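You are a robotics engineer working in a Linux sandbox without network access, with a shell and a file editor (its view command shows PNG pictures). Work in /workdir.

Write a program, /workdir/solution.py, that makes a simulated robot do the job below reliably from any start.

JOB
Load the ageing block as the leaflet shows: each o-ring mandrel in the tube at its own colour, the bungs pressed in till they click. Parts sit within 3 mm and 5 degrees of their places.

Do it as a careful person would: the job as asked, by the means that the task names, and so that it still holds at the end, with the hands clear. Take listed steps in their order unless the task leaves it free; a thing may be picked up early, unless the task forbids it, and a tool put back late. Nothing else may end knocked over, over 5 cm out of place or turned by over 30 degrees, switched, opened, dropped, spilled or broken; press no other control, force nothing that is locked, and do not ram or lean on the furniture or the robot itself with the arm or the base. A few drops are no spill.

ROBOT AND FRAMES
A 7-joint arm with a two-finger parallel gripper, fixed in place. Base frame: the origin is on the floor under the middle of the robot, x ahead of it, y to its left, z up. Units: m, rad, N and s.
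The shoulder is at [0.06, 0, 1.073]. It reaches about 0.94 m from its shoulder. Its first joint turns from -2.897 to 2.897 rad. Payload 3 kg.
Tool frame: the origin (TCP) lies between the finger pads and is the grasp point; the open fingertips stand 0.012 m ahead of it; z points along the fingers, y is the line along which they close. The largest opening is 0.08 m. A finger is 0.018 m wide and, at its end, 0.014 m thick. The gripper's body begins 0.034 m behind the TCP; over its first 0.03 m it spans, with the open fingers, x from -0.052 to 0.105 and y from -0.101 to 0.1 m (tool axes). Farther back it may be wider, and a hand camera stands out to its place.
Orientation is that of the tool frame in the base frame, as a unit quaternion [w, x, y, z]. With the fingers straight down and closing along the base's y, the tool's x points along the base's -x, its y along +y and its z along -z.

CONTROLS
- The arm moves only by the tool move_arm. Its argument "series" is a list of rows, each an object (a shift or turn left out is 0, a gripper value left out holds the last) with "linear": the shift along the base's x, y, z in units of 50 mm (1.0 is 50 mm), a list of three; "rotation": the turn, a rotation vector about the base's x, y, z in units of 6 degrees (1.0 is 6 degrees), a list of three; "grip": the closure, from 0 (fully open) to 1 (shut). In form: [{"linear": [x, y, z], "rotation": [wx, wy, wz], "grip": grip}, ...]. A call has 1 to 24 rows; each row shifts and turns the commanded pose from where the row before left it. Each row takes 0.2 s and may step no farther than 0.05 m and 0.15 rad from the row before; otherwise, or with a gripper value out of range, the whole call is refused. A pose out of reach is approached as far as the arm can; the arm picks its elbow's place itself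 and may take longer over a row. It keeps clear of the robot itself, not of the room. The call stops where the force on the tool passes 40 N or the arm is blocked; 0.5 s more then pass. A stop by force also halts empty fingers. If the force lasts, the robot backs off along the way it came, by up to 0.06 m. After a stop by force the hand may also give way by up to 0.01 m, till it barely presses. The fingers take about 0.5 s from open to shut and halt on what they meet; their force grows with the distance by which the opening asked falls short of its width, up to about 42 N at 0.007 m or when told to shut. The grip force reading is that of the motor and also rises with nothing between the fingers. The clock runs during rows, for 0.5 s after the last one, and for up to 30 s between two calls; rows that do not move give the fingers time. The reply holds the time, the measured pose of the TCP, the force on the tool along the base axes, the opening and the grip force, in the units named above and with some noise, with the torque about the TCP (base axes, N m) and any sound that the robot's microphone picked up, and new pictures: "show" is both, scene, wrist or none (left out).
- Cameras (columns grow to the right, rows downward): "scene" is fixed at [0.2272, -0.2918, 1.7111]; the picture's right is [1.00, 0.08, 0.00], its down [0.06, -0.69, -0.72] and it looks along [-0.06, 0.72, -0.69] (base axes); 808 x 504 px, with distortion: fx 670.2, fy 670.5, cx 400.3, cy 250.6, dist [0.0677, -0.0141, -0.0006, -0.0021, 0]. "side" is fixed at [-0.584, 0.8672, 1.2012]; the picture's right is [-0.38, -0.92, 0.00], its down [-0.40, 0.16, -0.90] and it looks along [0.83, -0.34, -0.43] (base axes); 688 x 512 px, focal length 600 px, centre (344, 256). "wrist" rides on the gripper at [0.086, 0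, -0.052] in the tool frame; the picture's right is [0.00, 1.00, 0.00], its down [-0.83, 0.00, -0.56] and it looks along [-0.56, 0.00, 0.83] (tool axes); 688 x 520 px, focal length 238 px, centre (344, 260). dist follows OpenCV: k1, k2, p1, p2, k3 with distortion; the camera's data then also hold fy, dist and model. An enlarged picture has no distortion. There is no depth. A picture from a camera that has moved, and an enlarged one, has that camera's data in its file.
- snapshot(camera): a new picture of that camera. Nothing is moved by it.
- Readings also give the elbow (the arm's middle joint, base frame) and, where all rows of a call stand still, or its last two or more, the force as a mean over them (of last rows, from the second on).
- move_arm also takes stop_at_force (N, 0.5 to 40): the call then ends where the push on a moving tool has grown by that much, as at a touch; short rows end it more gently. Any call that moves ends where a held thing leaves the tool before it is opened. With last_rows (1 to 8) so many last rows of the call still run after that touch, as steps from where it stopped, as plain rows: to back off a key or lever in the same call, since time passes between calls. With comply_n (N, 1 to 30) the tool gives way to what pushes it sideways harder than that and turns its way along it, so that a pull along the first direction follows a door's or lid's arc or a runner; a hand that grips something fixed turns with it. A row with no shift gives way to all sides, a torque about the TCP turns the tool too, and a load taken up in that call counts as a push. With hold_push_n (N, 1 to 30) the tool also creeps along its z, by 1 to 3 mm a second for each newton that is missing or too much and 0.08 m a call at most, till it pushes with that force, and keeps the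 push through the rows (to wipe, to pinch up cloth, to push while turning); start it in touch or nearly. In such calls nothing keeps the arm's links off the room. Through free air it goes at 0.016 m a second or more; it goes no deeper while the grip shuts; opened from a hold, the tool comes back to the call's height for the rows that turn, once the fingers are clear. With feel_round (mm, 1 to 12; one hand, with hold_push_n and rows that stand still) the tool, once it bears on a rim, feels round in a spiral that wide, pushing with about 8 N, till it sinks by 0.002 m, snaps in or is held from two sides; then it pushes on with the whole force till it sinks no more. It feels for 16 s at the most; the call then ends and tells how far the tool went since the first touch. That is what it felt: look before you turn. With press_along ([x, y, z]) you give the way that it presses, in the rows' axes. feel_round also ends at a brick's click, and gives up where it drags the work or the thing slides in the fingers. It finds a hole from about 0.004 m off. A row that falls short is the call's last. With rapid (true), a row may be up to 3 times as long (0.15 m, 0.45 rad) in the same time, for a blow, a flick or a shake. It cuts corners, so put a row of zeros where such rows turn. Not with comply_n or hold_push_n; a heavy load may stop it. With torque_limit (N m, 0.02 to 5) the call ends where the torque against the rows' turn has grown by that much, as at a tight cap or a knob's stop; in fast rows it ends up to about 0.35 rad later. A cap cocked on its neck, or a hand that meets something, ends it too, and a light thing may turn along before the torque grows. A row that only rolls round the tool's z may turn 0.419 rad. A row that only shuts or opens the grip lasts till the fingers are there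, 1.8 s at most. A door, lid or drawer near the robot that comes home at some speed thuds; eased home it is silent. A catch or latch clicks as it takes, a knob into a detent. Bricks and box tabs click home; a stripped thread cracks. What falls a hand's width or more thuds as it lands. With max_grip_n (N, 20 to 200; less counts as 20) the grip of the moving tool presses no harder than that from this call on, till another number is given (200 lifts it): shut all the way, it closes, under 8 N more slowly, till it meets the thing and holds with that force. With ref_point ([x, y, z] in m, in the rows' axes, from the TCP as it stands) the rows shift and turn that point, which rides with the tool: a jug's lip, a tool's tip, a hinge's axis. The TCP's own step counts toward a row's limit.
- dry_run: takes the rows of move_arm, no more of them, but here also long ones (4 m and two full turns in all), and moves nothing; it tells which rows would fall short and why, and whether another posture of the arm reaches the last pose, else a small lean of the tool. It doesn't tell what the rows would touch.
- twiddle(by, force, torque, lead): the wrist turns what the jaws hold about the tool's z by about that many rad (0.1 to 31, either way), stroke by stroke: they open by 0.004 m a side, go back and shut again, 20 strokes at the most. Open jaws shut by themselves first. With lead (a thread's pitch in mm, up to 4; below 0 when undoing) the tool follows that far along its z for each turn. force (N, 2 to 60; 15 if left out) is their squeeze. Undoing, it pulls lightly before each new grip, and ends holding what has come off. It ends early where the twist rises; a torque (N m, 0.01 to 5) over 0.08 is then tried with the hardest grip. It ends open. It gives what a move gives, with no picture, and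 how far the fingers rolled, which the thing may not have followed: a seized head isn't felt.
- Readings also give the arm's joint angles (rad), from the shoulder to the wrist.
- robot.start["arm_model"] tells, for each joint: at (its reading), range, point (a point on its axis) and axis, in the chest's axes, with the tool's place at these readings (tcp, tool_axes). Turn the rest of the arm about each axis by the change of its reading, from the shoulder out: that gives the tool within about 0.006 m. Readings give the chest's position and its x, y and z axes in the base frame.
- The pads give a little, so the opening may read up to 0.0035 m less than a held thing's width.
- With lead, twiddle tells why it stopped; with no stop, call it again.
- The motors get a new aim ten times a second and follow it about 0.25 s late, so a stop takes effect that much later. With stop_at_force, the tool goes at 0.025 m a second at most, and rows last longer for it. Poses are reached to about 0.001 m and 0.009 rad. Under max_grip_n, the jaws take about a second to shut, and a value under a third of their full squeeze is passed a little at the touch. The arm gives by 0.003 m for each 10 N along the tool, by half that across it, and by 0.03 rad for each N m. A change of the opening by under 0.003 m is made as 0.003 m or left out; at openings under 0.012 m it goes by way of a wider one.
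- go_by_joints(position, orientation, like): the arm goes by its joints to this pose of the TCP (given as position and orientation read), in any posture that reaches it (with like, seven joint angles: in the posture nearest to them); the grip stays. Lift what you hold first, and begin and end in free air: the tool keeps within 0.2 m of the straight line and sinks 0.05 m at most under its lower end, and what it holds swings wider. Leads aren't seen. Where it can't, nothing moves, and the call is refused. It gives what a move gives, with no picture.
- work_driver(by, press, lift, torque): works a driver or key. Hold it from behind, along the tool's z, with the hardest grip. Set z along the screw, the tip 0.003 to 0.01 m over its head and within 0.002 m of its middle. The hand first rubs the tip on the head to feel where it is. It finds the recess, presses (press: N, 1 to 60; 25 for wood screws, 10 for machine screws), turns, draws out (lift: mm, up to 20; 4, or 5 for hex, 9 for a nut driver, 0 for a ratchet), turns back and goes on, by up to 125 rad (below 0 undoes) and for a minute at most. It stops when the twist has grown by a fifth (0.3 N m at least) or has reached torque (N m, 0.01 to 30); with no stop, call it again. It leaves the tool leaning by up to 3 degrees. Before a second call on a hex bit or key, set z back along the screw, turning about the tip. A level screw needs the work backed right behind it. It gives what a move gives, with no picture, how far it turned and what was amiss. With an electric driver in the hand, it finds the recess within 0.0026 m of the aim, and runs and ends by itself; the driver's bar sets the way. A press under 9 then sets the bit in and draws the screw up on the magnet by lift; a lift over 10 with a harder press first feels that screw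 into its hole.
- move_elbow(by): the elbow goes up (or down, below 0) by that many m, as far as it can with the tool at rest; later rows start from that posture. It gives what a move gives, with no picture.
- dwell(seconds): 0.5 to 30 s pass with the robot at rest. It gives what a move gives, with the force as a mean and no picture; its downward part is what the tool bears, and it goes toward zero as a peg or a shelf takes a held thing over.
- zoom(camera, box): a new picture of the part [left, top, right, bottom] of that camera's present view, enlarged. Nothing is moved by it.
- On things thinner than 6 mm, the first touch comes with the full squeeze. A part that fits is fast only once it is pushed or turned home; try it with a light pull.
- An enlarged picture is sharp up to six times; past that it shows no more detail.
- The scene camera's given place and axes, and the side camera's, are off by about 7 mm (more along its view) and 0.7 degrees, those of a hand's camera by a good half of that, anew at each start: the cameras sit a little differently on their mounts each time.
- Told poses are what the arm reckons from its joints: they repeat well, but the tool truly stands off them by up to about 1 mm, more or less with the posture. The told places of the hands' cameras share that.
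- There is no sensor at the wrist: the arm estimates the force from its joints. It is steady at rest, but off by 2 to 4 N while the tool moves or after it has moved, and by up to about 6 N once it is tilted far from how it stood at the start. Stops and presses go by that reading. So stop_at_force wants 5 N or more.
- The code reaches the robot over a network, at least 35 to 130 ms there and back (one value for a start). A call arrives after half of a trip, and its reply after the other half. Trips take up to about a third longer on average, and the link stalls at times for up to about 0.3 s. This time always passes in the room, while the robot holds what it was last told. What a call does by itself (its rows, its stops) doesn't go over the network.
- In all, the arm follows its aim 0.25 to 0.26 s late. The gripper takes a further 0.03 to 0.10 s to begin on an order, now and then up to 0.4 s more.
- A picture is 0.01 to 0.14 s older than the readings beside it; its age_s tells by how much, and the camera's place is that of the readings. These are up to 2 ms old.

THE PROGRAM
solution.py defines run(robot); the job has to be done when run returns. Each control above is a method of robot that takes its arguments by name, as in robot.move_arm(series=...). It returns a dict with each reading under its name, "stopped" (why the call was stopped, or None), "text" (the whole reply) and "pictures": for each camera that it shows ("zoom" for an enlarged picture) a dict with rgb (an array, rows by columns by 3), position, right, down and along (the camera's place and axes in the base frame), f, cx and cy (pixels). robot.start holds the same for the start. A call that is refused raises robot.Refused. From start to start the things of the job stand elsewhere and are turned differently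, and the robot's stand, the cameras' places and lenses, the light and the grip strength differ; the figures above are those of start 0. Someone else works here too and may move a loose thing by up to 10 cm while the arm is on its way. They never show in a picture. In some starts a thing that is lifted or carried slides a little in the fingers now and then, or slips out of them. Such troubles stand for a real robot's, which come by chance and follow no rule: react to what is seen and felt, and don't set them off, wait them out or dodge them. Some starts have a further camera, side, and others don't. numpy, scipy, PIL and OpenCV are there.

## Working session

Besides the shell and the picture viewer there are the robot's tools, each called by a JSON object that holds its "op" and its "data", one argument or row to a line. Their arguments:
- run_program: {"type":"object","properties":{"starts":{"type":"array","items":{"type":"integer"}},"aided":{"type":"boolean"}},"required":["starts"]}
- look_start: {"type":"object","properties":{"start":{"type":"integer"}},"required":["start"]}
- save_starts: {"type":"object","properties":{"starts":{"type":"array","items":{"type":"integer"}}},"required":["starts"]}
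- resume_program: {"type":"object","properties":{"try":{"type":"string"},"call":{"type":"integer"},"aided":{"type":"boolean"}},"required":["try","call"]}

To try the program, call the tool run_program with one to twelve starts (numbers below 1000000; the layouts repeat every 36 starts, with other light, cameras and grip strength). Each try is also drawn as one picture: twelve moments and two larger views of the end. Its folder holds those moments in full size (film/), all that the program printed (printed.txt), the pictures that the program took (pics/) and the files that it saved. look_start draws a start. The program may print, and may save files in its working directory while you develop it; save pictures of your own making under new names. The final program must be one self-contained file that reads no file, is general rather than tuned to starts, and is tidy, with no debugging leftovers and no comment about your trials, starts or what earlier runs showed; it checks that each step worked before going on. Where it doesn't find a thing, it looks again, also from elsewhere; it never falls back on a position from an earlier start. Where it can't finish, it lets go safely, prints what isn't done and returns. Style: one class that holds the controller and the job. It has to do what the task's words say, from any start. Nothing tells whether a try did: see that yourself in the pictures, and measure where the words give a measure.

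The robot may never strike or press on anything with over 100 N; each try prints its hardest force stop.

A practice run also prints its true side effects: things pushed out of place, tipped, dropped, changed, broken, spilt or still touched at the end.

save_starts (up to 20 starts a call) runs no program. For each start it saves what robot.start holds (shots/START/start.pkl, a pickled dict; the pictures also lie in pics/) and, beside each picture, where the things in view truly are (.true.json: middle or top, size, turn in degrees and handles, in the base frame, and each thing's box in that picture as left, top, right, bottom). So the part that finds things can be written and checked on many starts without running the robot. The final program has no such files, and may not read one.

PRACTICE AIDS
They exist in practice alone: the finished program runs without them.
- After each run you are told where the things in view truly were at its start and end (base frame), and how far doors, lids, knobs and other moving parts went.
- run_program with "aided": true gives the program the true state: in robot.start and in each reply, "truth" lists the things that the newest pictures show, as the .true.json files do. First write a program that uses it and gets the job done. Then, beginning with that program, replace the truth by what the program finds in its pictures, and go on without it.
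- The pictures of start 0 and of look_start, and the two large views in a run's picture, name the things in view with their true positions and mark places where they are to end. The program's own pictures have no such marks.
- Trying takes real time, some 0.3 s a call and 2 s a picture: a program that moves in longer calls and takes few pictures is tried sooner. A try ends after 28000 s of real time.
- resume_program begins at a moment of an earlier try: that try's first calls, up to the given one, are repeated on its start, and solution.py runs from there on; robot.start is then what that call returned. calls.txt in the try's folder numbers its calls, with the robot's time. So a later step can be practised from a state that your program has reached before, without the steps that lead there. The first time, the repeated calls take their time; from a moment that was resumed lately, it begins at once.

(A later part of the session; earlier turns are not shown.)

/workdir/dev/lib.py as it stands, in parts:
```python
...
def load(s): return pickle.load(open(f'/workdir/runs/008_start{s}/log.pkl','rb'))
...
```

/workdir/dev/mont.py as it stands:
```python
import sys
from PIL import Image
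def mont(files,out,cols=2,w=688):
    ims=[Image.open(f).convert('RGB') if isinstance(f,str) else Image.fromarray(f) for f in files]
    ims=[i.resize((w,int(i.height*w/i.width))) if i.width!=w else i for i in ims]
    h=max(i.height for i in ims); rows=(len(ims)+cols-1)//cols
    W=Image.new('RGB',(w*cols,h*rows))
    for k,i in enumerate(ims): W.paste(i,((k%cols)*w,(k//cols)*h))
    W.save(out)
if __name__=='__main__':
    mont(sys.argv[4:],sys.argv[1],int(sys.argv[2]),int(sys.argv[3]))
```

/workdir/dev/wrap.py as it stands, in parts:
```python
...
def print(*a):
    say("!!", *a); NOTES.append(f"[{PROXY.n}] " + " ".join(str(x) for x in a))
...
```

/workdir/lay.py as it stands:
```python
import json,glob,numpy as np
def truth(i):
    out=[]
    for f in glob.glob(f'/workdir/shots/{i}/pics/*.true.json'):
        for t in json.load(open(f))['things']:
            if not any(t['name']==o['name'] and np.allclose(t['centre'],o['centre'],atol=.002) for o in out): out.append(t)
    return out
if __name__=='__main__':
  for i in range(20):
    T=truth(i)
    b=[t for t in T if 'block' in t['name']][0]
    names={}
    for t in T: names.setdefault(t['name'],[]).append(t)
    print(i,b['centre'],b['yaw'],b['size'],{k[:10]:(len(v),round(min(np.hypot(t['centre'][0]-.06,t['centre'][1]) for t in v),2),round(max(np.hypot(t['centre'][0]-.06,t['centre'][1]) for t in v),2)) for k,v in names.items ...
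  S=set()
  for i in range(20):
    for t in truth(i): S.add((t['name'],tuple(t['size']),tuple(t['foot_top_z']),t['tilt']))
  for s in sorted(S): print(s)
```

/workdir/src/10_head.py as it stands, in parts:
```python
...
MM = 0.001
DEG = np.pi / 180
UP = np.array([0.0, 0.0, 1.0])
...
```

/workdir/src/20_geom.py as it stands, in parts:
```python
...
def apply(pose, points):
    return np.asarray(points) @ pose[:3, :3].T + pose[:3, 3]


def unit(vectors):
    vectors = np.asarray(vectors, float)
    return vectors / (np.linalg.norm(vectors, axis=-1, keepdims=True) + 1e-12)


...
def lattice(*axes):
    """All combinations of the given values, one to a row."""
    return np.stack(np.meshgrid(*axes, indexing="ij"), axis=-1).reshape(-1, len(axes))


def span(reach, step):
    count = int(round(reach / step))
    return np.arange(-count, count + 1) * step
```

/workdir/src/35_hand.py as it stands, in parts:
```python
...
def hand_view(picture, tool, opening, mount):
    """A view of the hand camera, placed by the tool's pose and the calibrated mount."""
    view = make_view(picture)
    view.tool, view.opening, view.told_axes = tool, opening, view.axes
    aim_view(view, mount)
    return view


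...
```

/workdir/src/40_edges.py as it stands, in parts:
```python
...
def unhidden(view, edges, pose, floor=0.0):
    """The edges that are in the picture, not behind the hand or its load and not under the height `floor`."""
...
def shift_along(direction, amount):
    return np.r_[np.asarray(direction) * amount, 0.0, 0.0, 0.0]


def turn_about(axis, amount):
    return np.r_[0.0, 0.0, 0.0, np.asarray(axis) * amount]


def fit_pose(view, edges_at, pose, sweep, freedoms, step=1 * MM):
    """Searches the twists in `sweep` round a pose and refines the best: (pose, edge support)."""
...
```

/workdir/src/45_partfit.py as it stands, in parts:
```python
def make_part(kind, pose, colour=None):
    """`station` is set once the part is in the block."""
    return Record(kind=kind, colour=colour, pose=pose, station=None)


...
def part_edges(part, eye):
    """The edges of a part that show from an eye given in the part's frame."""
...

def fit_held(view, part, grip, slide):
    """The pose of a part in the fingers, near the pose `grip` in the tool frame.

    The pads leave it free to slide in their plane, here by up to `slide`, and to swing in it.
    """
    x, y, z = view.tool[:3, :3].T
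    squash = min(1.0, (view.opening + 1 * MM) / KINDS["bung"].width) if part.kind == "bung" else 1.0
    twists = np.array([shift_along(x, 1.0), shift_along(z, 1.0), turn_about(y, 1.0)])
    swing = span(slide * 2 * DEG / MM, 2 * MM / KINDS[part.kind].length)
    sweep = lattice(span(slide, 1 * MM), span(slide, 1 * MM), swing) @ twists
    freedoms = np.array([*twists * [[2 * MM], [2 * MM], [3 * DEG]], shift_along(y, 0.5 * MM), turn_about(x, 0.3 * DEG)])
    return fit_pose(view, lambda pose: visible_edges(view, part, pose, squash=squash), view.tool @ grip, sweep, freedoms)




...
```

```bash
cd /workdir && ls runs/016_start3/pics | tail -5; python3 dev/mont.py /tmp/m.png 2 688 runs/016_start3/pics/267_zoom.png runs/016_start4/pics/301_wrist.png runs/016_start6/pics/264_wrist.png runs/016_start3/pics/266_wrist.png; sed -n '/^#26[0-9] /p;/^#27[0-9] /p' runs/016_start3/texts.txt | cut -c1-260; echo;  sed -n '/^#19[2-9] /p;/^#20[0-2] /p' runs/016_start6/texts.txt | cut -c1-260
```

```text
301_zoom.png
305_wrist.json
305_wrist.png
306_zoom.json
306_zoom.png
#260 move_arm {'series': 5, 'stop_at_force': 8} t=368.2 | position=[0.4706, 0.3372, 0.7529] | force=[-1.2, -0.5, 0.0] | grip_width=0.049 | finger_force=0.0 | joint angles=[0.312, 0.604, 0.318, 2.217, -0.483, 0.386, 0.508]
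#261 move_arm {'series': 3} t=369.4 | position=[0.4715, 0.3381, 0.7534] | force=[-0.3, -1.2, -1.5] | mean force=[-0.2, -1.34, -1.29] | grip_width=0.049 | finger_force=0.1 | joint angles=[0.323, 0.604, 0.309, 2.213, -0.49, 0.391, 0.517]
#262 move_arm {'series': 3} t=370.6 | position=[0.4707, 0.3372, 0.7521] | force=[0.4, 0.1, -0.6] | mean force=[0.35, 0.02, -0.97] | grip_width=0.049 | finger_force=0.0 | joint angles=[0.312, 0.607, 0.318, 2.217, -0.487, 0.384, 0.501]
#263 zoom {'camera': 'wrist', 'box': [283, 269, 430, 415]} 3.56 times; it has an f, cx and cy of its own=
#264 move_arm {'series': 1} t=372.2 | position=[0.4707, 0.3373, 0.7523] | force=[1.1, 0.2, -0.4] | mean force=[0.87, 0.09, -0.45] | grip_width=0.0245 | finger_force=44.2 | joint angles=[0.312, 0.606, 0.318, 2.217, -0.487, 0.384, 0.501]
#265 move_arm {'series': 20} t=376.8 | position=[0.7044, 0.224, 0.8801] | force=[-0.3, -0.2, -1.9] | mean force=[-0.08, -0.19, -1.94] | grip_width=0.0245 | finger_force=44.1 | joint angles=[0.08, 0.651, 0.295, 1.665, -0.234, 0.86, 0.478]
#266 snapshot {'camera': 'wrist'} taken=
#267 zoom {'camera': 'wrist', 'box': [265, 225, 443, 403]} 2.92 times; it has an f, cx and cy of its own=
#268 move_arm {'series': 5} t=378.8 | position=[0.7066, 0.2236, 0.8565] | force=[0.1, -0.8, -1.2] | mean force=[-0.06, -0.83, -1.01] | grip_width=0.0295 | finger_force=45.7 | joint angles=[0.093, 0.677, 0.274, 1.696, -0.264, 0.761, 0.499]
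#269 move_arm {'series': 3} t=380.0 | position=[0.7058, 0.2228, 0.8558] | force=[-0.1, 0.0, -1.1] | mean force=[-0.09, 0.05, -1.3] | grip_width=0.0298 | finger_force=45.5 | joint angles=[0.093, 0.675, 0.274, 1.7, -0.265, 0.757, 0.499]
#270 move_arm {'series': 3} t=381.2 | position=[0.7063, 0.223, 0.8563] | force=[0.1, -0.5, -2.1] | mean force=[0.01, -0.42, -2.33] | grip_width=0.0298 | finger_force=46.2 | joint angles=[0.093, 0.677, 0.274, 1.698, -0.264, 0.761, 0.499]
#271 move_arm {'series': 5, 'stop_at_force': 8} stopped=stopped in row 5: the force on the tool changed by as much as was asked; the commanded pose now lies on the row's line, as far along as the tool got | t=382.8 | position=[0.7074, 0.2227, 0.8518] | force=[
#272 move_arm {'series': 3} t=384.0 | position=[0.7076, 0.2231, 0.8517] | force=[-0.6, -1.4, 7.1] | grip_width=0.0298 | finger_force=46.0 | joint angles=[0.103, 0.684, 0.264, 1.698, -0.276, 0.744, 0.51]
#273 move_arm {'series': 3} t=385.1 | position=[0.7089, 0.2233, 0.8516] | force=[-1.3, 0.0, 13.4] | grip_width=0.0298 | finger_force=46.1 | joint angles=[0.105, 0.686, 0.26, 1.698, -0.278, 0.737, 0.51]
#274 move_arm {'series': 3} t=386.3 | position=[0.7096, 0.2235, 0.8516] | force=[-3.2, -1.0, 20.3] | grip_width=0.0298 | finger_force=46.2 | joint angles=[0.105, 0.688, 0.26, 1.696, -0.279, 0.733, 0.511]
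#275 move_arm {'series': 3} t=387.5 | position=[0.71, 0.2238, 0.8515] | force=[-4.1, -2.1, 29.1] | grip_width=0.0298 | finger_force=46.5 | joint angles=[0.106, 0.688, 0.257, 1.698, -0.283, 0.726, 0.515]
#276 move_arm {'series': 3} t=388.7 | position=[0.7101, 0.2238, 0.8513] | force=[-7.7, -3.6, 36.1] | grip_width=0.0298 | finger_force=46.2 | joint angles=[0.108, 0.688, 0.257, 1.698, -0.284, 0.724, 0.515]
#277 move_arm {'series': 3} stopped=stopped in row 2: the force on the tool passed its limit at 41 N (the readings are from after the stop); the commanded pose is now the measured one | t=389.6 | position=[0.7112, 0.2244, 0.8519] | force=[-0.5, -1.2, 2.8] | gr
#278 move_arm {'series': 1} t=390.3 | position=[0.7115, 0.2244, 0.8519] | force=[0.0, -1.3, 5.0] | mean force=[0.02, -1.33, 4.79] | grip_width=0.0298 | finger_force=45.9 | joint angles=[0.11, 0.686, 0.255, 1.698, -0.281, 0.723, 0.513] | stops so far=1, the har
#279 move_arm {'series': 3} t=391.5 | position=[0.7125, 0.2242, 0.852] | force=[-1.3, -0.3, 10.9] | grip_width=0.0298 | finger_force=46.2 | joint angles=[0.11, 0.688, 0.255, 1.696, -0.281, 0.717, 0.513] | stops so far=1, the hardest at 41 N

#192 move_arm {'series': 5, 'stop_at_force': 8} t=292.8 | position=[0.6487, 0.3722, 0.8452] | force=[-0.9, -1.8, 0.5] | grip_width=0.0319 | finger_force=47.1 | joint angles=[0.578, 0.726, -0.017, 1.597, 0.021, 0.815, 0.199]
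#193 move_arm {'series': 15} t=296.4 | position=[0.6491, 0.3718, 0.8467] | force=[-0.9, -0.4, 0.6] | mean force=[-0.79, -0.49, 0.86] | grip_width=0.0319 | finger_force=46.9 | joint angles=[0.358, 0.745, 0.246, 1.587, -0.225, 0.841, -1.051]
#194 move_arm {'series': 3} t=297.6 | position=[0.6498, 0.3729, 0.8464] | force=[-3.8, -1.1, 8.9] | grip_width=0.0319 | finger_force=47.0 | joint angles=[0.36, 0.749, 0.244, 1.581, -0.225, 0.841, -1.049]
#195 move_arm {'series': 3} t=298.8 | position=[0.6499, 0.3729, 0.8456] | force=[-5.3, -1.1, 14.3] | grip_width=0.0319 | finger_force=46.8 | joint angles=[0.36, 0.75, 0.244, 1.581, -0.225, 0.838, -1.049]
#196 move_arm {'series': 3} t=300.0 | position=[0.6501, 0.3732, 0.8448] | force=[-7.8, -2.3, 22.3] | grip_width=0.0319 | finger_force=46.8 | joint angles=[0.36, 0.752, 0.244, 1.58, -0.227, 0.836, -1.047]
#197 move_arm {'series': 3} t=301.2 | position=[0.6499, 0.3735, 0.8441] | force=[-8.2, -2.6, 28.5] | grip_width=0.0319 | finger_force=47.0 | joint angles=[0.36, 0.752, 0.244, 1.583, -0.227, 0.829, -1.047]
#198 move_arm {'series': 3} t=302.4 | position=[0.6502, 0.374, 0.842] | force=[-11.7, -3.7, 32.2] | grip_width=0.0322 | finger_force=46.9 | joint angles=[0.36, 0.759, 0.244, 1.58, -0.229, 0.829, -1.051]
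#199 move_arm {'series': 3} stopped=stopped in row 3: the force on the tool passed its limit at 70 N (the readings are from after the stop); the commanded pose is now the measured one | t=303.9 | position=[0.6495, 0.374, 0.8376] | force=[-4.0, -1.6, 3.4] | gri
#200 move_arm {'series': 1} t=304.8 | position=[0.6495, 0.3741, 0.8376] | force=[-4.0, -1.5, 4.1] | mean force=[-3.93, -1.64, 4.12] | grip_width=0.0322 | finger_force=47.0 | joint angles=[0.361, 0.768, 0.244, 1.571, -0.227, 0.84, -1.047] | stops so far=1, the 
#201 move_arm {'series': 1} t=306.2 | position=[0.6495, 0.374, 0.8376] | force=[-0.1, -0.7, 0.5] | mean force=[-0.06, -0.7, 0.69] | grip_width=0.0409 | finger_force=0.0 | joint angles=[0.36, 0.768, 0.246, 1.573, -0.227, 0.84, -1.049] | stops so far=1, the hard
#202 move_arm {'series': 7} t=308.2 | position=[0.6499, 0.3742, 0.886] | force=[-0.3, -0.3, 0.0] | mean force=[-0.52, -0.17, 0.06] | grip_width=0.0409 | finger_force=0.1 | joint angles=[0.351, 0.686, 0.26, 1.578, -0.213, 0.906, -1.052] | stops so far=1, the haTraceback (most recent call last):
  File "/workdir/dev/mont.py", line 11, in <module>
    mont(sys.argv[4:],sys.argv[1],int(sys.argv[2]),int(sys.argv[3]))
    ~~~~^^^^^^^^^^^^^^^^^^^^^^^^^^^^^^^^^^^^^^^^^^^^^^^^^^^^^^^^^^^^
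  File "/workdir/dev/mont.py", line 4, in mont
    ims=[Image.open(f).convert('RGB') if isinstance(f,str) else Image.fromarray(f) for f in files]
         ~~~~~~~~~~^^^
    fp = builtins.open(filename, "rb")
FileNotFoundError: [Errno 2] No such file or directory: 'runs/016_start3/pics/267_zoom.png'
```

View /tmp/m.png

```text
The path /tmp/m.png does not exist. Please provide a valid path.
```

```bash
cd /workdir && ls runs/016_start3/pics | grep png | tr '\n' ' ' | cut -c1-900; echo; grep -E "snapshot|zoom" runs/016_start3/texts.txt | cut -d' ' -f1,2 | head -60 | tr '\n' ' '; head -5 runs/016_start3/calls.txt; cat runs/016_start3/pics/306_zoom.json
```

```text
000_scene.png 000_side.png 000_wrist.png 003_wrist.png 007_wrist.png 010_wrist.png 014_wrist.png 016_wrist.png 019_wrist.png 021_wrist.png 024_wrist.png 026_wrist.png 029_wrist.png 032_zoom.png 034_zoom.png 037_zoom.png 039_zoom.png 042_zoom.png 046_wrist.png 047_zoom.png 055_zoom.png 058_wrist.png 059_zoom.png 066_zoom.png 070_wrist.png 071_zoom.png 075_zoom.png 079_wrist.png 080_zoom.png 087_zoom.png 090_wrist.png 092_zoom.png 100_zoom.png 104_wrist.png 105_zoom.png 111_zoom.png 114_wrist.png 115_zoom.png 120_zoom.png 124_wrist.png 125_zoom.png 132_zoom.png 135_wrist.png 136_zoom.png 141_zoom.png 144_wrist.png 145_zoom.png 151_zoom.png 154_wrist.png 155_zoom.png 161_zoom.png 164_wrist.png 165_zoom.png 172_zoom.png 176_wrist.png 177_zoom.png 182_zoom.png 185_wrist.png 186_zoom.png 192_zoom.png 196_wrist.png 197_zoom.png 201_zoom.png 204_wrist.png 205_zoom.png 214_zoom.png 218_wrist.png 

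#3 snapshot #6 snapshot #9 snapshot #12 snapshot #14 snapshot #16 snapshot #18 snapshot #20 snapshot #22 snapshot #24 snapshot #26 zoom #28 zoom #30 zoom #32 zoom #34 zoom #37 snapshot #38 zoom #44 zoom #47 snapshot #48 zoom #53 zoom #56 snapshot #57 zoom #61 zoom #64 snapshot #65 zoom #70 zoom #73 snapshot #74 zoom #81 zoom #84 snapshot #85 zoom #90 zoom #93 snapshot #94 zoom #98 zoom #101 snapshot #102 zoom #108 zoom #111 snapshot #112 zoom #116 zoom #119 snapshot #120 zoom #125 zoom #128 snapshot #129 zoom #134 zoom #137 snapshot #138 zoom #144 zoom #147 snapshot #148 zoom #153 zoom #156 snapshot #157 zoom #162 zoom #165 snapshot #166 zoom #170 zoom 1 0.8 s dry_run
2 4.7 s move_arm
3 4.8 s snapshot
4 5.0 s dry_run
5 7.0 s move_arm
{"position": [0.6177, 0.2255, 0.9322], "right": [0.0047, 1.0, -0.0013], "down": [0.8275, -0.0032, 0.5615], "along": [0.5615, -0.0036, -0.8275], "f": 694.2, "cx": 314.8, "cy": 102.2, "age_s": 0.049}
```

```bash
cd /workdir && cat >> dev/lib.py <<'EOF'
import json,os,re
def picfile(run,call):
    d=f'/workdir/runs/{run}'
    calls=[int(l.split()[0][1:]) for l in open(d+'/texts.txt') if re.match(r'#\d+ (snapshot|zoom)',l)]
    files=[f for f in sorted(glob.glob(d+'/pics/*.png'),key=lambda f:int(os.path.basename(f).split('_')[0])) if not os.path.basename(f).startswith('000')]
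    return files[len(files)-len(calls):][calls.index(call)]
def runlog(run): return pickle.load(open(f'/workdir/runs/{run}/log.pkl','rb'))
def runview(run,call,log=None):
    log=log or runlog(run); f=picfile(run,call)
    v=[l for l in log if l[0]=='view' and l[1]==call][0]
    mounts=[l[4] for l in log if l[0].startswith('fit_') and l[4].any()]
    pic=json.load(open(f[:-3]+'json')); pic['rgb']=cv2.imread(f)[:,:,::-1]
    view=hand_view(pic,v[2],v[3],mounts[-1] if mounts else np.zeros(6)); view.call=call
    return view
EOF
cat > dev/show.py <<'EOF'
from lib import *
# show.py cols width run:call ...
mont([picfile(a.split(':')[0],int(a.split(':')[1])) for a in sys.argv[3:]],'/tmp/m.png',int(sys.argv[1]),int(sys.argv[2]))
EOF
python3 dev/show.py 2 600 016_start3:267 016_start3:266 016_start4:301 016_start6:264
```

```text
(no output)
```

View /tmp/m.png

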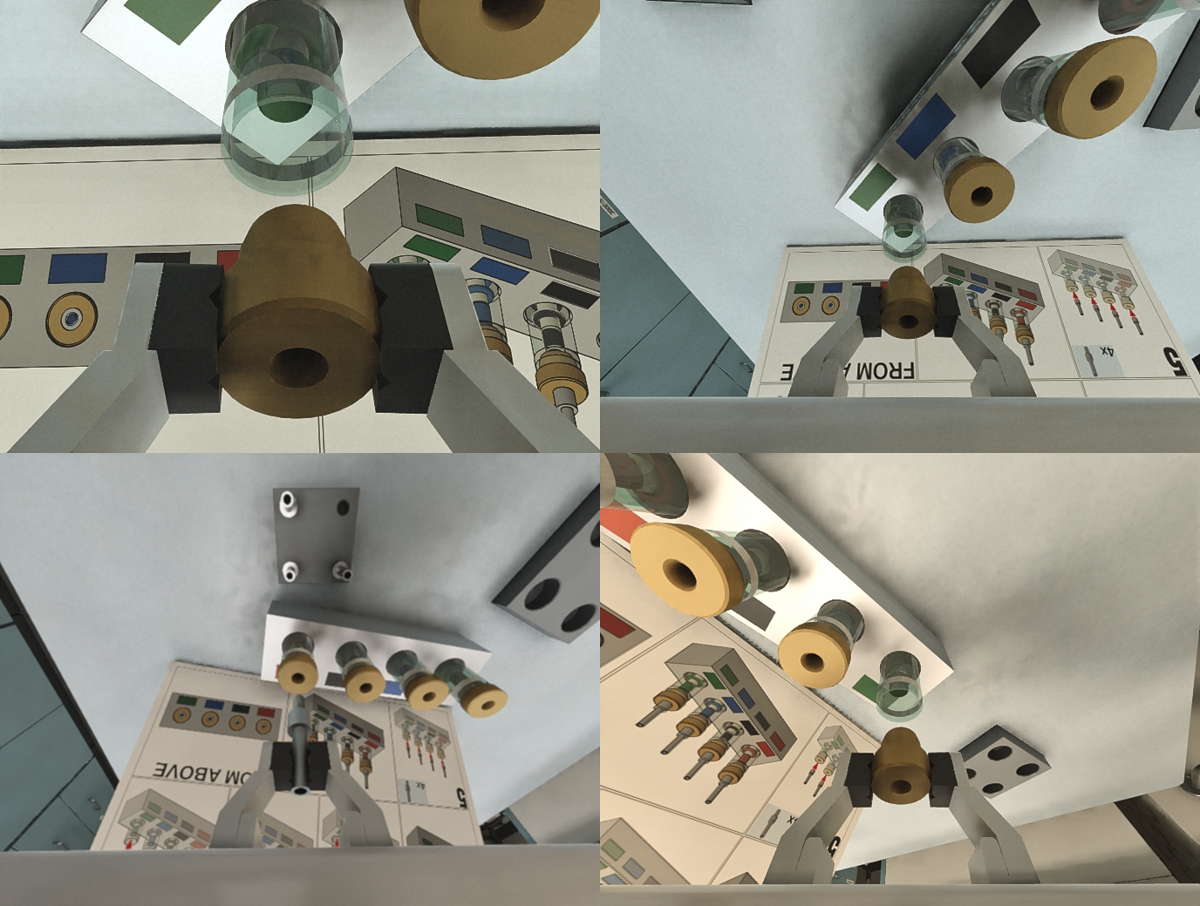

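```bash
cd /workdir && cat > dev/press.py <<'EOF'
import re,sys,ast
for run in sys.argv[1:]:
    T={}
    for l in open(f'/workdir/runs/{run}/texts.txt'):
        m=re.match(r'#(\d+) move_arm (\{.*?\})',l)
        if m:
            g=lambda k: ast.literal_eval(re.search(r'\| '+k+r'=(\[.*?\]|[\d.]+)',l).group(1))
            T[int(m.group(1))]=(ast.literal_eval(m.group(2)),g('position'),g('force'),g('grip_width'),'snap' in l,'stopped=' in l)
    for c in T:
        if T[c][4]:
            s=max(k for k in T if k<=c and 'stop_at_force' in T[k][0])
            print(run,s,f"w{T[s][3]*1e3:.1f}",' '.join(f"{'T' if T[k][0]['series']>6 else ''}{T[k][1][2]*1e3-840:.1f}/{T[k][2][2]:.0f}{'!' if T[k][5] else ''}{'*' if T[k][4] else ''}" for k in T if s<=k<=c+1), f"lat {max((T[k][2][0]**2+T[k][2][1]**2)**.5 for k in T if s<=k<=c):.0f}")
EOF
python3 dev/press.py 016_start{37,2,3,4,5,6}; ls runs/015_start0/pics | head -30 | tr '\n' ' '; python3 dev/mont.py /tmp/m.png 2 600 $(ls runs/015_start0/pics/*zoom.png | head -2)
```

```text
016_start37 203 w30.0 4.5/2 T5.9/1 5.5/7 3.8/14 3.5/18 2.5/26 -0.9/29* -1.0/3 lat 4
016_start37 232 w31.1 4.9/2 T4.9/3 4.0/8 2.4/15 -1.8/14* -1.6/4 lat 2
016_start37 254 w31.6 8.1/6 4.7/8 3.6/14 2.5/22 -1.3/24* -1.5/6 lat 5
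016_start37 279 w30.6 4.8/2 T5.9/1 5.5/9 3.4/17 -1.2/14* -1.1/5 lat 2
016_start2 200 w30.9 5.5/2 T6.0/-1 5.7/6 5.2/12 4.4/16 4.0/23 3.3/29 3.0/36 4.4/5! 4.4/6 T4.4/5 4.5/5 4.3/12 3.6/18 3.0/24 2.0/30 -2.3/30* -2.2/5 lat 11
016_start2 238 w30.0 6.2/1 T6.5/2 6.0/9 4.8/13 4.5/20 4.1/26 -0.1/29* 0.2/3 lat 11
016_start2 262 w31.2 8.2/5 5.1/7 3.8/13 -0.2/15* -0.2/6 lat 4
016_start2 283 w31.5 6.1/0 T5.4/0 4.9/6 3.8/12 2.3/16 -1.5/16* -1.6/0 lat 2
016_start3 197 w29.8 9.3/4 5.9/7 4.9/14 4.1/20 0.0/20* 0.1/5 lat 3
016_start3 220 w30.1 7.4/0 T7.6/0 7.3/5 6.5/14 5.5/21 4.6/27 0.5/29* 0.7/1 lat 7
016_start3 245 w30.1 6.8/-0 T6.7/2 6.1/8 4.6/14 3.0/18 -1.1/20* -0.8/1 lat 5
016_start4 194 w30.1 9.9/2! 9.5/10 8.5/17 7.4/26 3.6/28 -0.8/28* -0.5/4 lat 8
016_start4 220 w30.1 9.0/3! 8.6/9 4.7/12 4.0/21 3.3/29 2.4/37 2.7/8! 2.8/6 T4.4/4 4.2/12 4.1/21 3.6/30 2.8/36 3.2/8! 3.2/9 T4.0/4 -2.6/30* -2.3/6 lat 12
016_start4 254 w31.8 8.7/9 5.7/10 4.8/18 3.9/24 -0.3/25* 0.1/7 lat 4
016_start4 276 w30.1 5.0/2 T5.2/5 5.1/12 4.8/19 3.8/26 -0.3/28* -0.2/5 lat 10
016_start5 196 w30.9 5.6/2 T6.0/-2 5.1/4 4.3/11 3.9/19 0.4/23 -4.9/19* -4.5/-0 lat 6
016_start5 220 w32.0 6.1/-1 T6.3/1 5.8/6 5.5/14 4.3/22 -1.8/21* -1.6/4 lat 7
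016_start5 245 w31.7 5.8/1 T6.4/-2 6.1/7 5.4/16 4.2/21 2.7/28 0.8/33 -2.8/0!* -2.8/1 lat 9
016_start5 272 w31.2 5.2/-1 T5.6/-0 4.9/6 4.3/12 3.3/20 2.5/28 -2.0/28* -1.9/-0 lat 8
016_start6 192 w31.9 5.2/0 T6.7/1 6.4/9 5.6/14 4.8/22 4.1/28 2.0/32 -2.4/3!* -2.4/4 lat 12
016_start6 220 w31.9 5.4/0 T5.1/1 4.5/8 3.4/12 2.4/18 -2.3/20* -2.0/1 lat 5
016_start6 243 w29.9 6.1/-0 T6.5/1 5.7/10 4.8/16 0.4/15* 0.6/3 lat 5
296_zoom.json 296_zoom.png 298_zoom.json 298_zoom.png 300_zoom.json 300_zoom.png 302_zoom.json 302_zoom.png 304_zoom.json 304_zoom.png 306_zoom.json 306_zoom.png 308_zoom.json 308_zoom.png 310_zoom.json 310_zoom.png 312_zoom.json 312_zoom.png 314_zoom.json 314_zoom.png 316_zoom.json 316_zoom.png 318_zoom.json 318_zoom.png 320_zoom.json 320_zoom.png 
```

View /tmp/m.png

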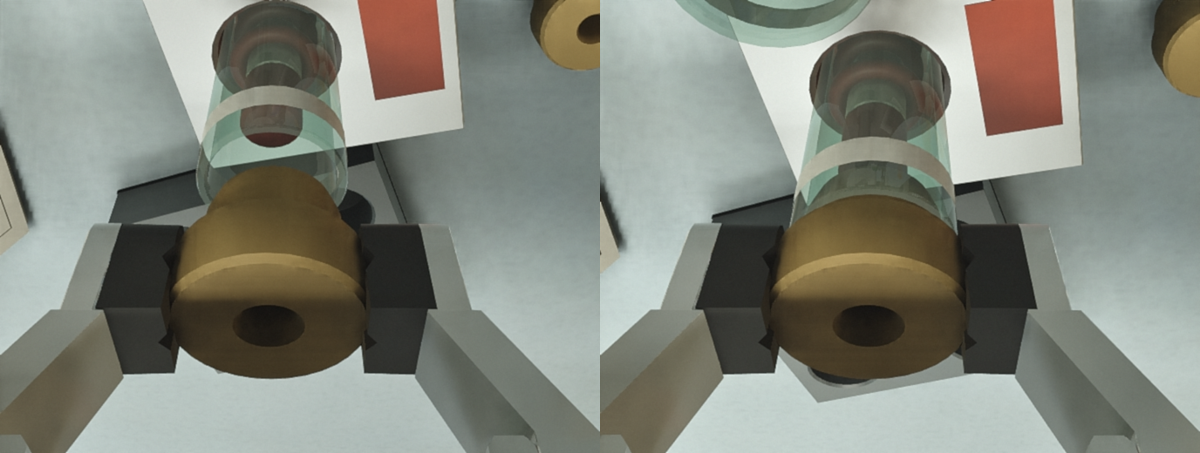

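```bash
cd /workdir && cat > dev/t15.py <<'EOF'
from lib import *
import lib
part=make_part('bung',np.eye(4))
def fit(view,grip,sx,sy):
    x,y,z=view.tool[:3,:3].T
    def edges_at(pose):
        ax=pose[:3,:3].T@y; bx=unit(np.cross(ax,UP))
        shape=np.eye(3)-(1-sy)*np.outer(ax,ax)-(1-sx)*np.outer(bx,bx)
        e=part_edges(part,np.linalg.solve(shape,apply(np.linalg.inv(pose),view.eye)))
        e.points,e.along=e.points@shape,e.along@shape
        return unhidden(view,e,pose)
    tw=np.array([shift_along(x,1.0),shift_along(z,1.0),turn_about(y,1.0)])
    sweep=lattice(span(4*MM,MM),span(3*MM,MM),[0])@tw
    fr=np.array([*tw*[[2*MM],[2*MM],[3*DEG]],shift_along(y,.5*MM),turn_about(x,.3*DEG)])
    return fit_pose(view,edges_at,view.tool@grip,sweep,fr)
for run in ['016_start3','016_start5','016_start37']:
    log=runlog(run); seen=set()
    for l in log:
        if l[0]=='fit_held' and l[6][0].kind=='bung' and l[1] not in seen:
            seen.add(l[1]); v=runview(run,l[1],log); grip=l[6][1]
            res={(sx,dw):fit(v,grip,sx,(v.opening+dw*MM)/(33*MM)) for sx in (1,1.05,1.1,1.15,1.2) for dw in (0,1,2,3)}
            b=max(res,key=lambda k:res[k][1]); G=np.linalg.inv(v.tool)@res[b][0]
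            print(run,l[1],v.opening,'old',round(l[9],2),'best',b,round(res[b][1],2),(G-grip)[:3,3]*1e3, [round(max(res[sx,dw][1] for dw in range(4)),2) for sx in (1,1.05,1.1,1.15,1.2)])
EOF
python3 dev/t15.py
```

```text
016_start3 195 0.0245 old 0.62 best (1, 2) 0.72 [-0.156 -0.376 -0.516] [np.float64(0.72), np.float64(0.71), np.float64(0.72), np.float64(0.5), np.float64(0.49)]
016_start3 218 0.0248 old 0.63 best (1.05, 3) 0.74 [-0.277 -0.421  2.129] [np.float64(0.73), np.float64(0.74), np.float64(0.74), np.float64(0.5), np.float64(0.46)]
016_start3 242 0.0245 old 0.55 best (1.05, 3) 0.66 [-1.36  -0.383  1.739] [np.float64(0.66), np.float64(0.66), np.float64(0.58), np.float64(0.47), np.float64(0.47)]
016_start3 267 0.0245 old 0.57 best (1.1, 3) 0.7 [-2.524 -0.179  1.905] [np.float64(0.68), np.float64(0.65), np.float64(0.7), np.float64(0.47), np.float64(0.44)]
016_start5 193 0.0257 old 0.7 best (1.05, 2) 0.74 [-1.664  0.334  1.055] [np.float64(0.73), np.float64(0.74), np.float64(0.73), np.float64(0.73), np.float64(0.5)]
016_start5 218 0.0268 old 0.69 best (1.1, 2) 0.74 [-3.031  0.489  1.912] [np.float64(0.71), np.float64(0.72), np.float64(0.74), np.float64(0.73), np.float64(0.5)]
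016_start5 243 0.0268 old 0.69 best (1.1, 2) 0.75 [-2.334  0.367  1.893] [np.float64(0.7), np.float64(0.73), np.float64(0.75), np.float64(0.53), np.float64(0.55)]
016_start5 269 0.0263 old 0.74 best (1.1, 2) 0.78 [-2.81   0.456  1.587] [np.float64(0.74), np.float64(0.77), np.float64(0.78), np.float64(0.58), np.float64(0.51)]
016_start37 198 0.0254 old 0.64 best (1.05, 3) 0.71 [-1.919  0.216  1.312] [np.float64(0.7), np.float64(0.71), np.float64(0.7), np.float64(0.68), np.float64(0.45)]
016_start37 228 0.026 old 0.69 best (1.05, 2) 0.7 [-1.321  0.079  1.218] [np.float64(0.69), np.float64(0.7), np.float64(0.69), np.float64(0.69), np.float64(0.46)]
016_start37 252 0.0266 old 0.75 best (1.15, 2) 0.78 [-2.607  0.113  2.012] [np.float64(0.75), np.float64(0.75), np.float64(0.77), np.float64(0.78), np.float64(0.75)]
016_start37 275 0.0258 old 0.72 best (1.1, 2) 0.75 [-0.931  0.192  0.753] [np.float64(0.73), np.float64(0.74), np.float64(0.75), np.float64(0.74), np.float64(0.74)]
```

```bash
cd /workdir && cat > dev/held.py <<'EOF'
from lib import *
for run in sys.argv[1:]:
    log=runlog(run); out=[]
    for l in log:
        if l[0]=='fit_held':
            k=l[6][0].kind; G=np.linalg.inv(l[2])@l[8]; d=(G-l[6][1])[:3,3]*1e3
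            out.append(f"{k[0]}{l[1]}:{l[9]:.2f}({d[0]:.1f},{d[2]:.1f})")
    print(run,' '.join(out))
EOF
python3 dev/held.py 016_start{37,2,3,4,5,6}; for s in 37 2 5; do sed -n '/^pipe 0/,$p' runs/016_start$s/detail.txt | cut -c1-110 | head -18; done
```

```text
016_start37 t46:0.51(-0.6,-0.3) t63:0.47(-0.2,-0.4) t83:0.43(0.0,-0.3) t100:0.45(-2.1,0.7) m120:0.63(-0.7,0.7) m139:0.68(-0.3,2.0) m159:0.68(-0.6,0.8) m178:0.62(-0.2,0.1) b198:0.64(0.7,-0.3) b198:0.64(0.7,-0.3) b228:0.69(1.9,-0.7) b252:0.75(-0.2,0.4) b275:0.72(0.4,-0.1) p299:0.72(0.9,-0.2) p316:0.78(0.1,1.0) p334:0.73(0.9,-0.9) p354:0.75(0.2,1.0)
016_start2 t51:0.55(-0.3,-0.3) t71:0.46(-0.3,-0.4) t91:0.54(-0.3,-0.3) t108:0.46(0.8,-0.4) m125:0.71(0.3,-0.6) m142:0.71(0.2,-0.2) m163:0.70(-0.0,0.5) m180:0.60(0.1,0.1) b198:0.72(-0.2,-0.2) b233:0.80(2.1,-1.0) b260:0.70(0.1,-0.2) b281:0.70(-0.3,-0.3) p305:0.72(2.1,-0.5) p322:0.74(0.2,-0.0) p341:0.75(0.0,0.9) p361:0.71(1.7,-0.8)
016_start3 t48:0.48(-2.4,0.1) t65:0.53(-1.2,-0.2) t85:0.51(-0.5,-0.2) t102:0.52(-1.0,-0.3) m120:0.77(-0.1,0.3) m138:0.73(-0.1,0.9) m157:0.77(-0.3,0.6) m174:0.64(0.5,0.6) b195:0.62(-0.5,-0.3) b195:0.62(-0.5,-0.3) b218:0.63(1.3,0.9) b218:0.63(1.3,0.9) b242:0.55(1.2,-0.0) b242:0.55(1.2,-0.0) b267:0.57(-1.3,0.7) b267:0.58(3.6,-1.9)
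016_start4 t39:0.54(-1.1,-0.2) t57:0.54(0.3,-0.6) t74:0.46(-0.4,-0.6) t92:0.49(0.5,-0.7) m110:0.71(0.5,0.1) m130:0.71(-0.1,0.9) m153:0.72(0.3,0.6) m171:0.62(0.2,0.2) b189:0.66(2.3,-1.4) b189:0.66(2.3,-1.4) b217:0.72(0.6,-0.1) b252:0.72(-0.9,0.3) b274:0.67(0.4,-0.4) b274:0.67(0.4,-0.4)
016_start5 t43:0.51(0.3,-0.3) t61:0.46(0.2,-0.3) t84:0.48(0.3,-0.4) t103:0.44(0.8,-0.5) m120:0.63(0.2,0.5) m137:0.66(-0.5,0.7) m156:0.71(-0.1,0.3) m173:0.67(-0.0,0.7) b193:0.70(0.0,-0.2) b218:0.69(-0.8,0.3) b243:0.69(0.2,0.1) b269:0.74(-0.5,-0.1) p294:0.70(1.1,0.1) p312:0.70(1.9,-1.0) p332:0.64(2.8,-1.0) p350:0.73(0.6,-0.2)
016_start6 t37:0.55(-0.8,-0.9) t56:0.50(-0.6,-0.4) t78:0.48(-0.3,-0.5) t95:0.50(0.8,-0.1) m115:0.69(-0.5,-0.2) m132:0.72(-0.1,0.4) m153:0.75(-0.6,0.9) m172:0.74(0.6,0.3) b189:0.70(0.0,0.2) b215:0.65(-0.7,-0.1) b215:0.65(-0.7,-0.1) b241:0.56(0.3,-0.3) b241:0.56(0.3,-0.3)
pipe 0 call 288 t 421.8: at [269. 414. 734.] turn 17 lean 0 plan s 0.3
   pipe#291 0.79 dfoot [-0.8  1.3 -0.1] dtop [-0.8  1.3 -0.1]
   pipe#295 0.87 dfoot [ 0.1  0.7 -0.2] dtop [ 0.   0.7 -0.2]
   block#298 0.98 d [-1.3 -0.8  0. ]
   held#299 0.72 dfoot [ 0.9  0.1 -0.2] dtop [ 0.4  0.1 -0.2]
   bung#299 0.88 dfoot [-0.  0. -0.] dtop [-0.  0. -0.]
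   in: turn -19 foot-seat [-1.3  0.1 -0.2] w 0.0079
   pipe#304 0.76 dfoot [-1.3 -0.3 -0.1] dtop [-1.4 -0.3 -0.1]
pipe 1 call 305 t 446.0: at [300. 379. 734.] turn 2 lean 0 plan s 0.3
   pipe#308 0.82 dfoot [-0.2  3.2 -0.1] dtop [-0.2  3.2 -0.1]
   pipe#312 0.84 dfoot [ 0.5  1.  -0.1] dtop [ 0.5  1.  -0.1]
   block#315 0.97 d [-1.  -0.6  0. ]
   held#316 0.78 dfoot [0.1 0.1 1. ] dtop [-2.1  0.1  1. ]
   bung#316 0.88 dfoot [ 0.1 -0.4 -0. ] dtop [ 0.1 -0.4 -0. ]
   in: turn -14 foot-seat [-0.7  0.  -1.1] w 0.0077
   pipe#322 0.83 dfoot [-0.5  0.4 -0.8] dtop [-0.5  0.3 -0.8]
pipe 2 call 323 t 470.8: at [303. 445. 734.] turn 29 lean 0 plan s 0.2
   pipe#326 0.86 dfoot [-1.1  1.6 -0.1] dtop [-1.1  1.6 -0.1]
pipe 0 call 293 t 418.8: at [386. 489. 735.] turn 14 lean 12 plan s 0.7
   pipe#296 0.83 dfoot [-0.9  0.8 -0. ] dtop [-1.   0.8 -0. ]
   pipe#300 0.82 dfoot [ 0.3  1.6 -0.2] dtop [ 0.3  1.6 -0.2]
   block#304 0.99 d [-0.4 -0.4  0. ]
   held#305 0.72 dfoot [ 2.1  0.2 -0.5] dtop [ 0.6  0.2 -0.1]
   bung#305 0.90 dfoot [ 0.7  0.3 -0. ] dtop [ 0.7  0.3 -0. ]
   in: turn -14 foot-seat [-0.1  0.4  0.4] w 0.0078
   pipe#310 0.78 dfoot [-0.2  0.   0. ] dtop [-0.2  0.   0. ]
pipe 1 call 311 t 441.6: at [406. 445. 735.] turn -2 lean 0 plan s 0.3
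   pipe#314 0.79 dfoot [-1.9  1.4  0. ] dtop [-2.   1.4  0. ]
   pipe#318 0.72 dfoot [ 0.4  0.6 -0.1] dtop [ 0.4  0.6 -0.1]
   block#321 0.98 d [-0.5  0.   0. ]
   held#322 0.74 dfoot [ 0.2  0.3 -0. ] dtop [ 0.4  0.3 -0. ]
   bung#322 0.90 dfoot [-0.2 -0.  -0. ] dtop [-0.2 -0.  -0. ]
   in: turn -10 foot-seat [-0.4  0.2  0.3] w 0.0078
   pipe#327 0.79 dfoot [-0.5  0.3 -0.1] dtop [-0.5  0.3 -0.1]
pipe 2 call 328 t 463.8: at [428. 507. 735.] turn 6 lean 0 plan s 0.2
   pipe#331 0.78 dfoot [-1.   1.5 -0.1] dtop [-1.   1.5 -0.1]
pipe 0 call 283 t 400.0: at [469. 434. 735.] turn 33 lean 0 plan s 0.3
   pipe#286 0.87 dfoot [1.  0.6 0. ] dtop [1.  0.6 0. ]
   pipe#290 0.79 dfoot [ 0.2  0.6 -0. ] dtop [ 0.2  0.6 -0. ]
   block#293 0.98 d [-0.9 -0.6  0. ]
   held#294 0.70 dfoot [1.1 0.4 0.1] dtop [-0.4  0.4  0.1]
   bung#294 0.85 dfoot [ 0.1  0.5 -0. ] dtop [ 0.1  0.5 -0. ]
   in: turn -11 foot-seat [-0.4  0.3 -0. ] w 0.0078
   pipe#300 0.74 dfoot [-0.6 -0.1 -0.2] dtop [-0.7 -0.1 -0.2]
pipe 1 call 301 t 424.4: at [507. 459. 735.] turn 44 lean 0 plan s 0.3
   pipe#304 0.88 dfoot [ 0.5  2.3 -0.1] dtop [ 0.5  2.3 -0.1]
   pipe#308 0.81 dfoot [ 0.1  1.1 -0. ] dtop [ 0.1  1.1 -0. ]
   block#311 0.98 d [-0.8  0.1  0. ]
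   held#312 0.70 dfoot [ 1.9  0.3 -1. ] dtop [ 2.1  0.3 -1. ]
   bung#312 0.88 dfoot [-0.2  0.5 -0. ] dtop [-0.2  0.5 -0. ]
   in: turn -6 foot-seat [-0.5  1.3  0.5] w 0.0078
   pipe#318 0.85 dfoot [ 0.3  1.6 -0.5] dtop [ 0.3  1.6 -0.5]
pipe 2 call 319 t 447.6: at [481. 497. 735.] turn -30 lean 12 plan s 0.5
   pipe#322 0.86 dfoot [ 0.   1.9 -0.2] dtop [ 0.   1.9 -0.2]
```

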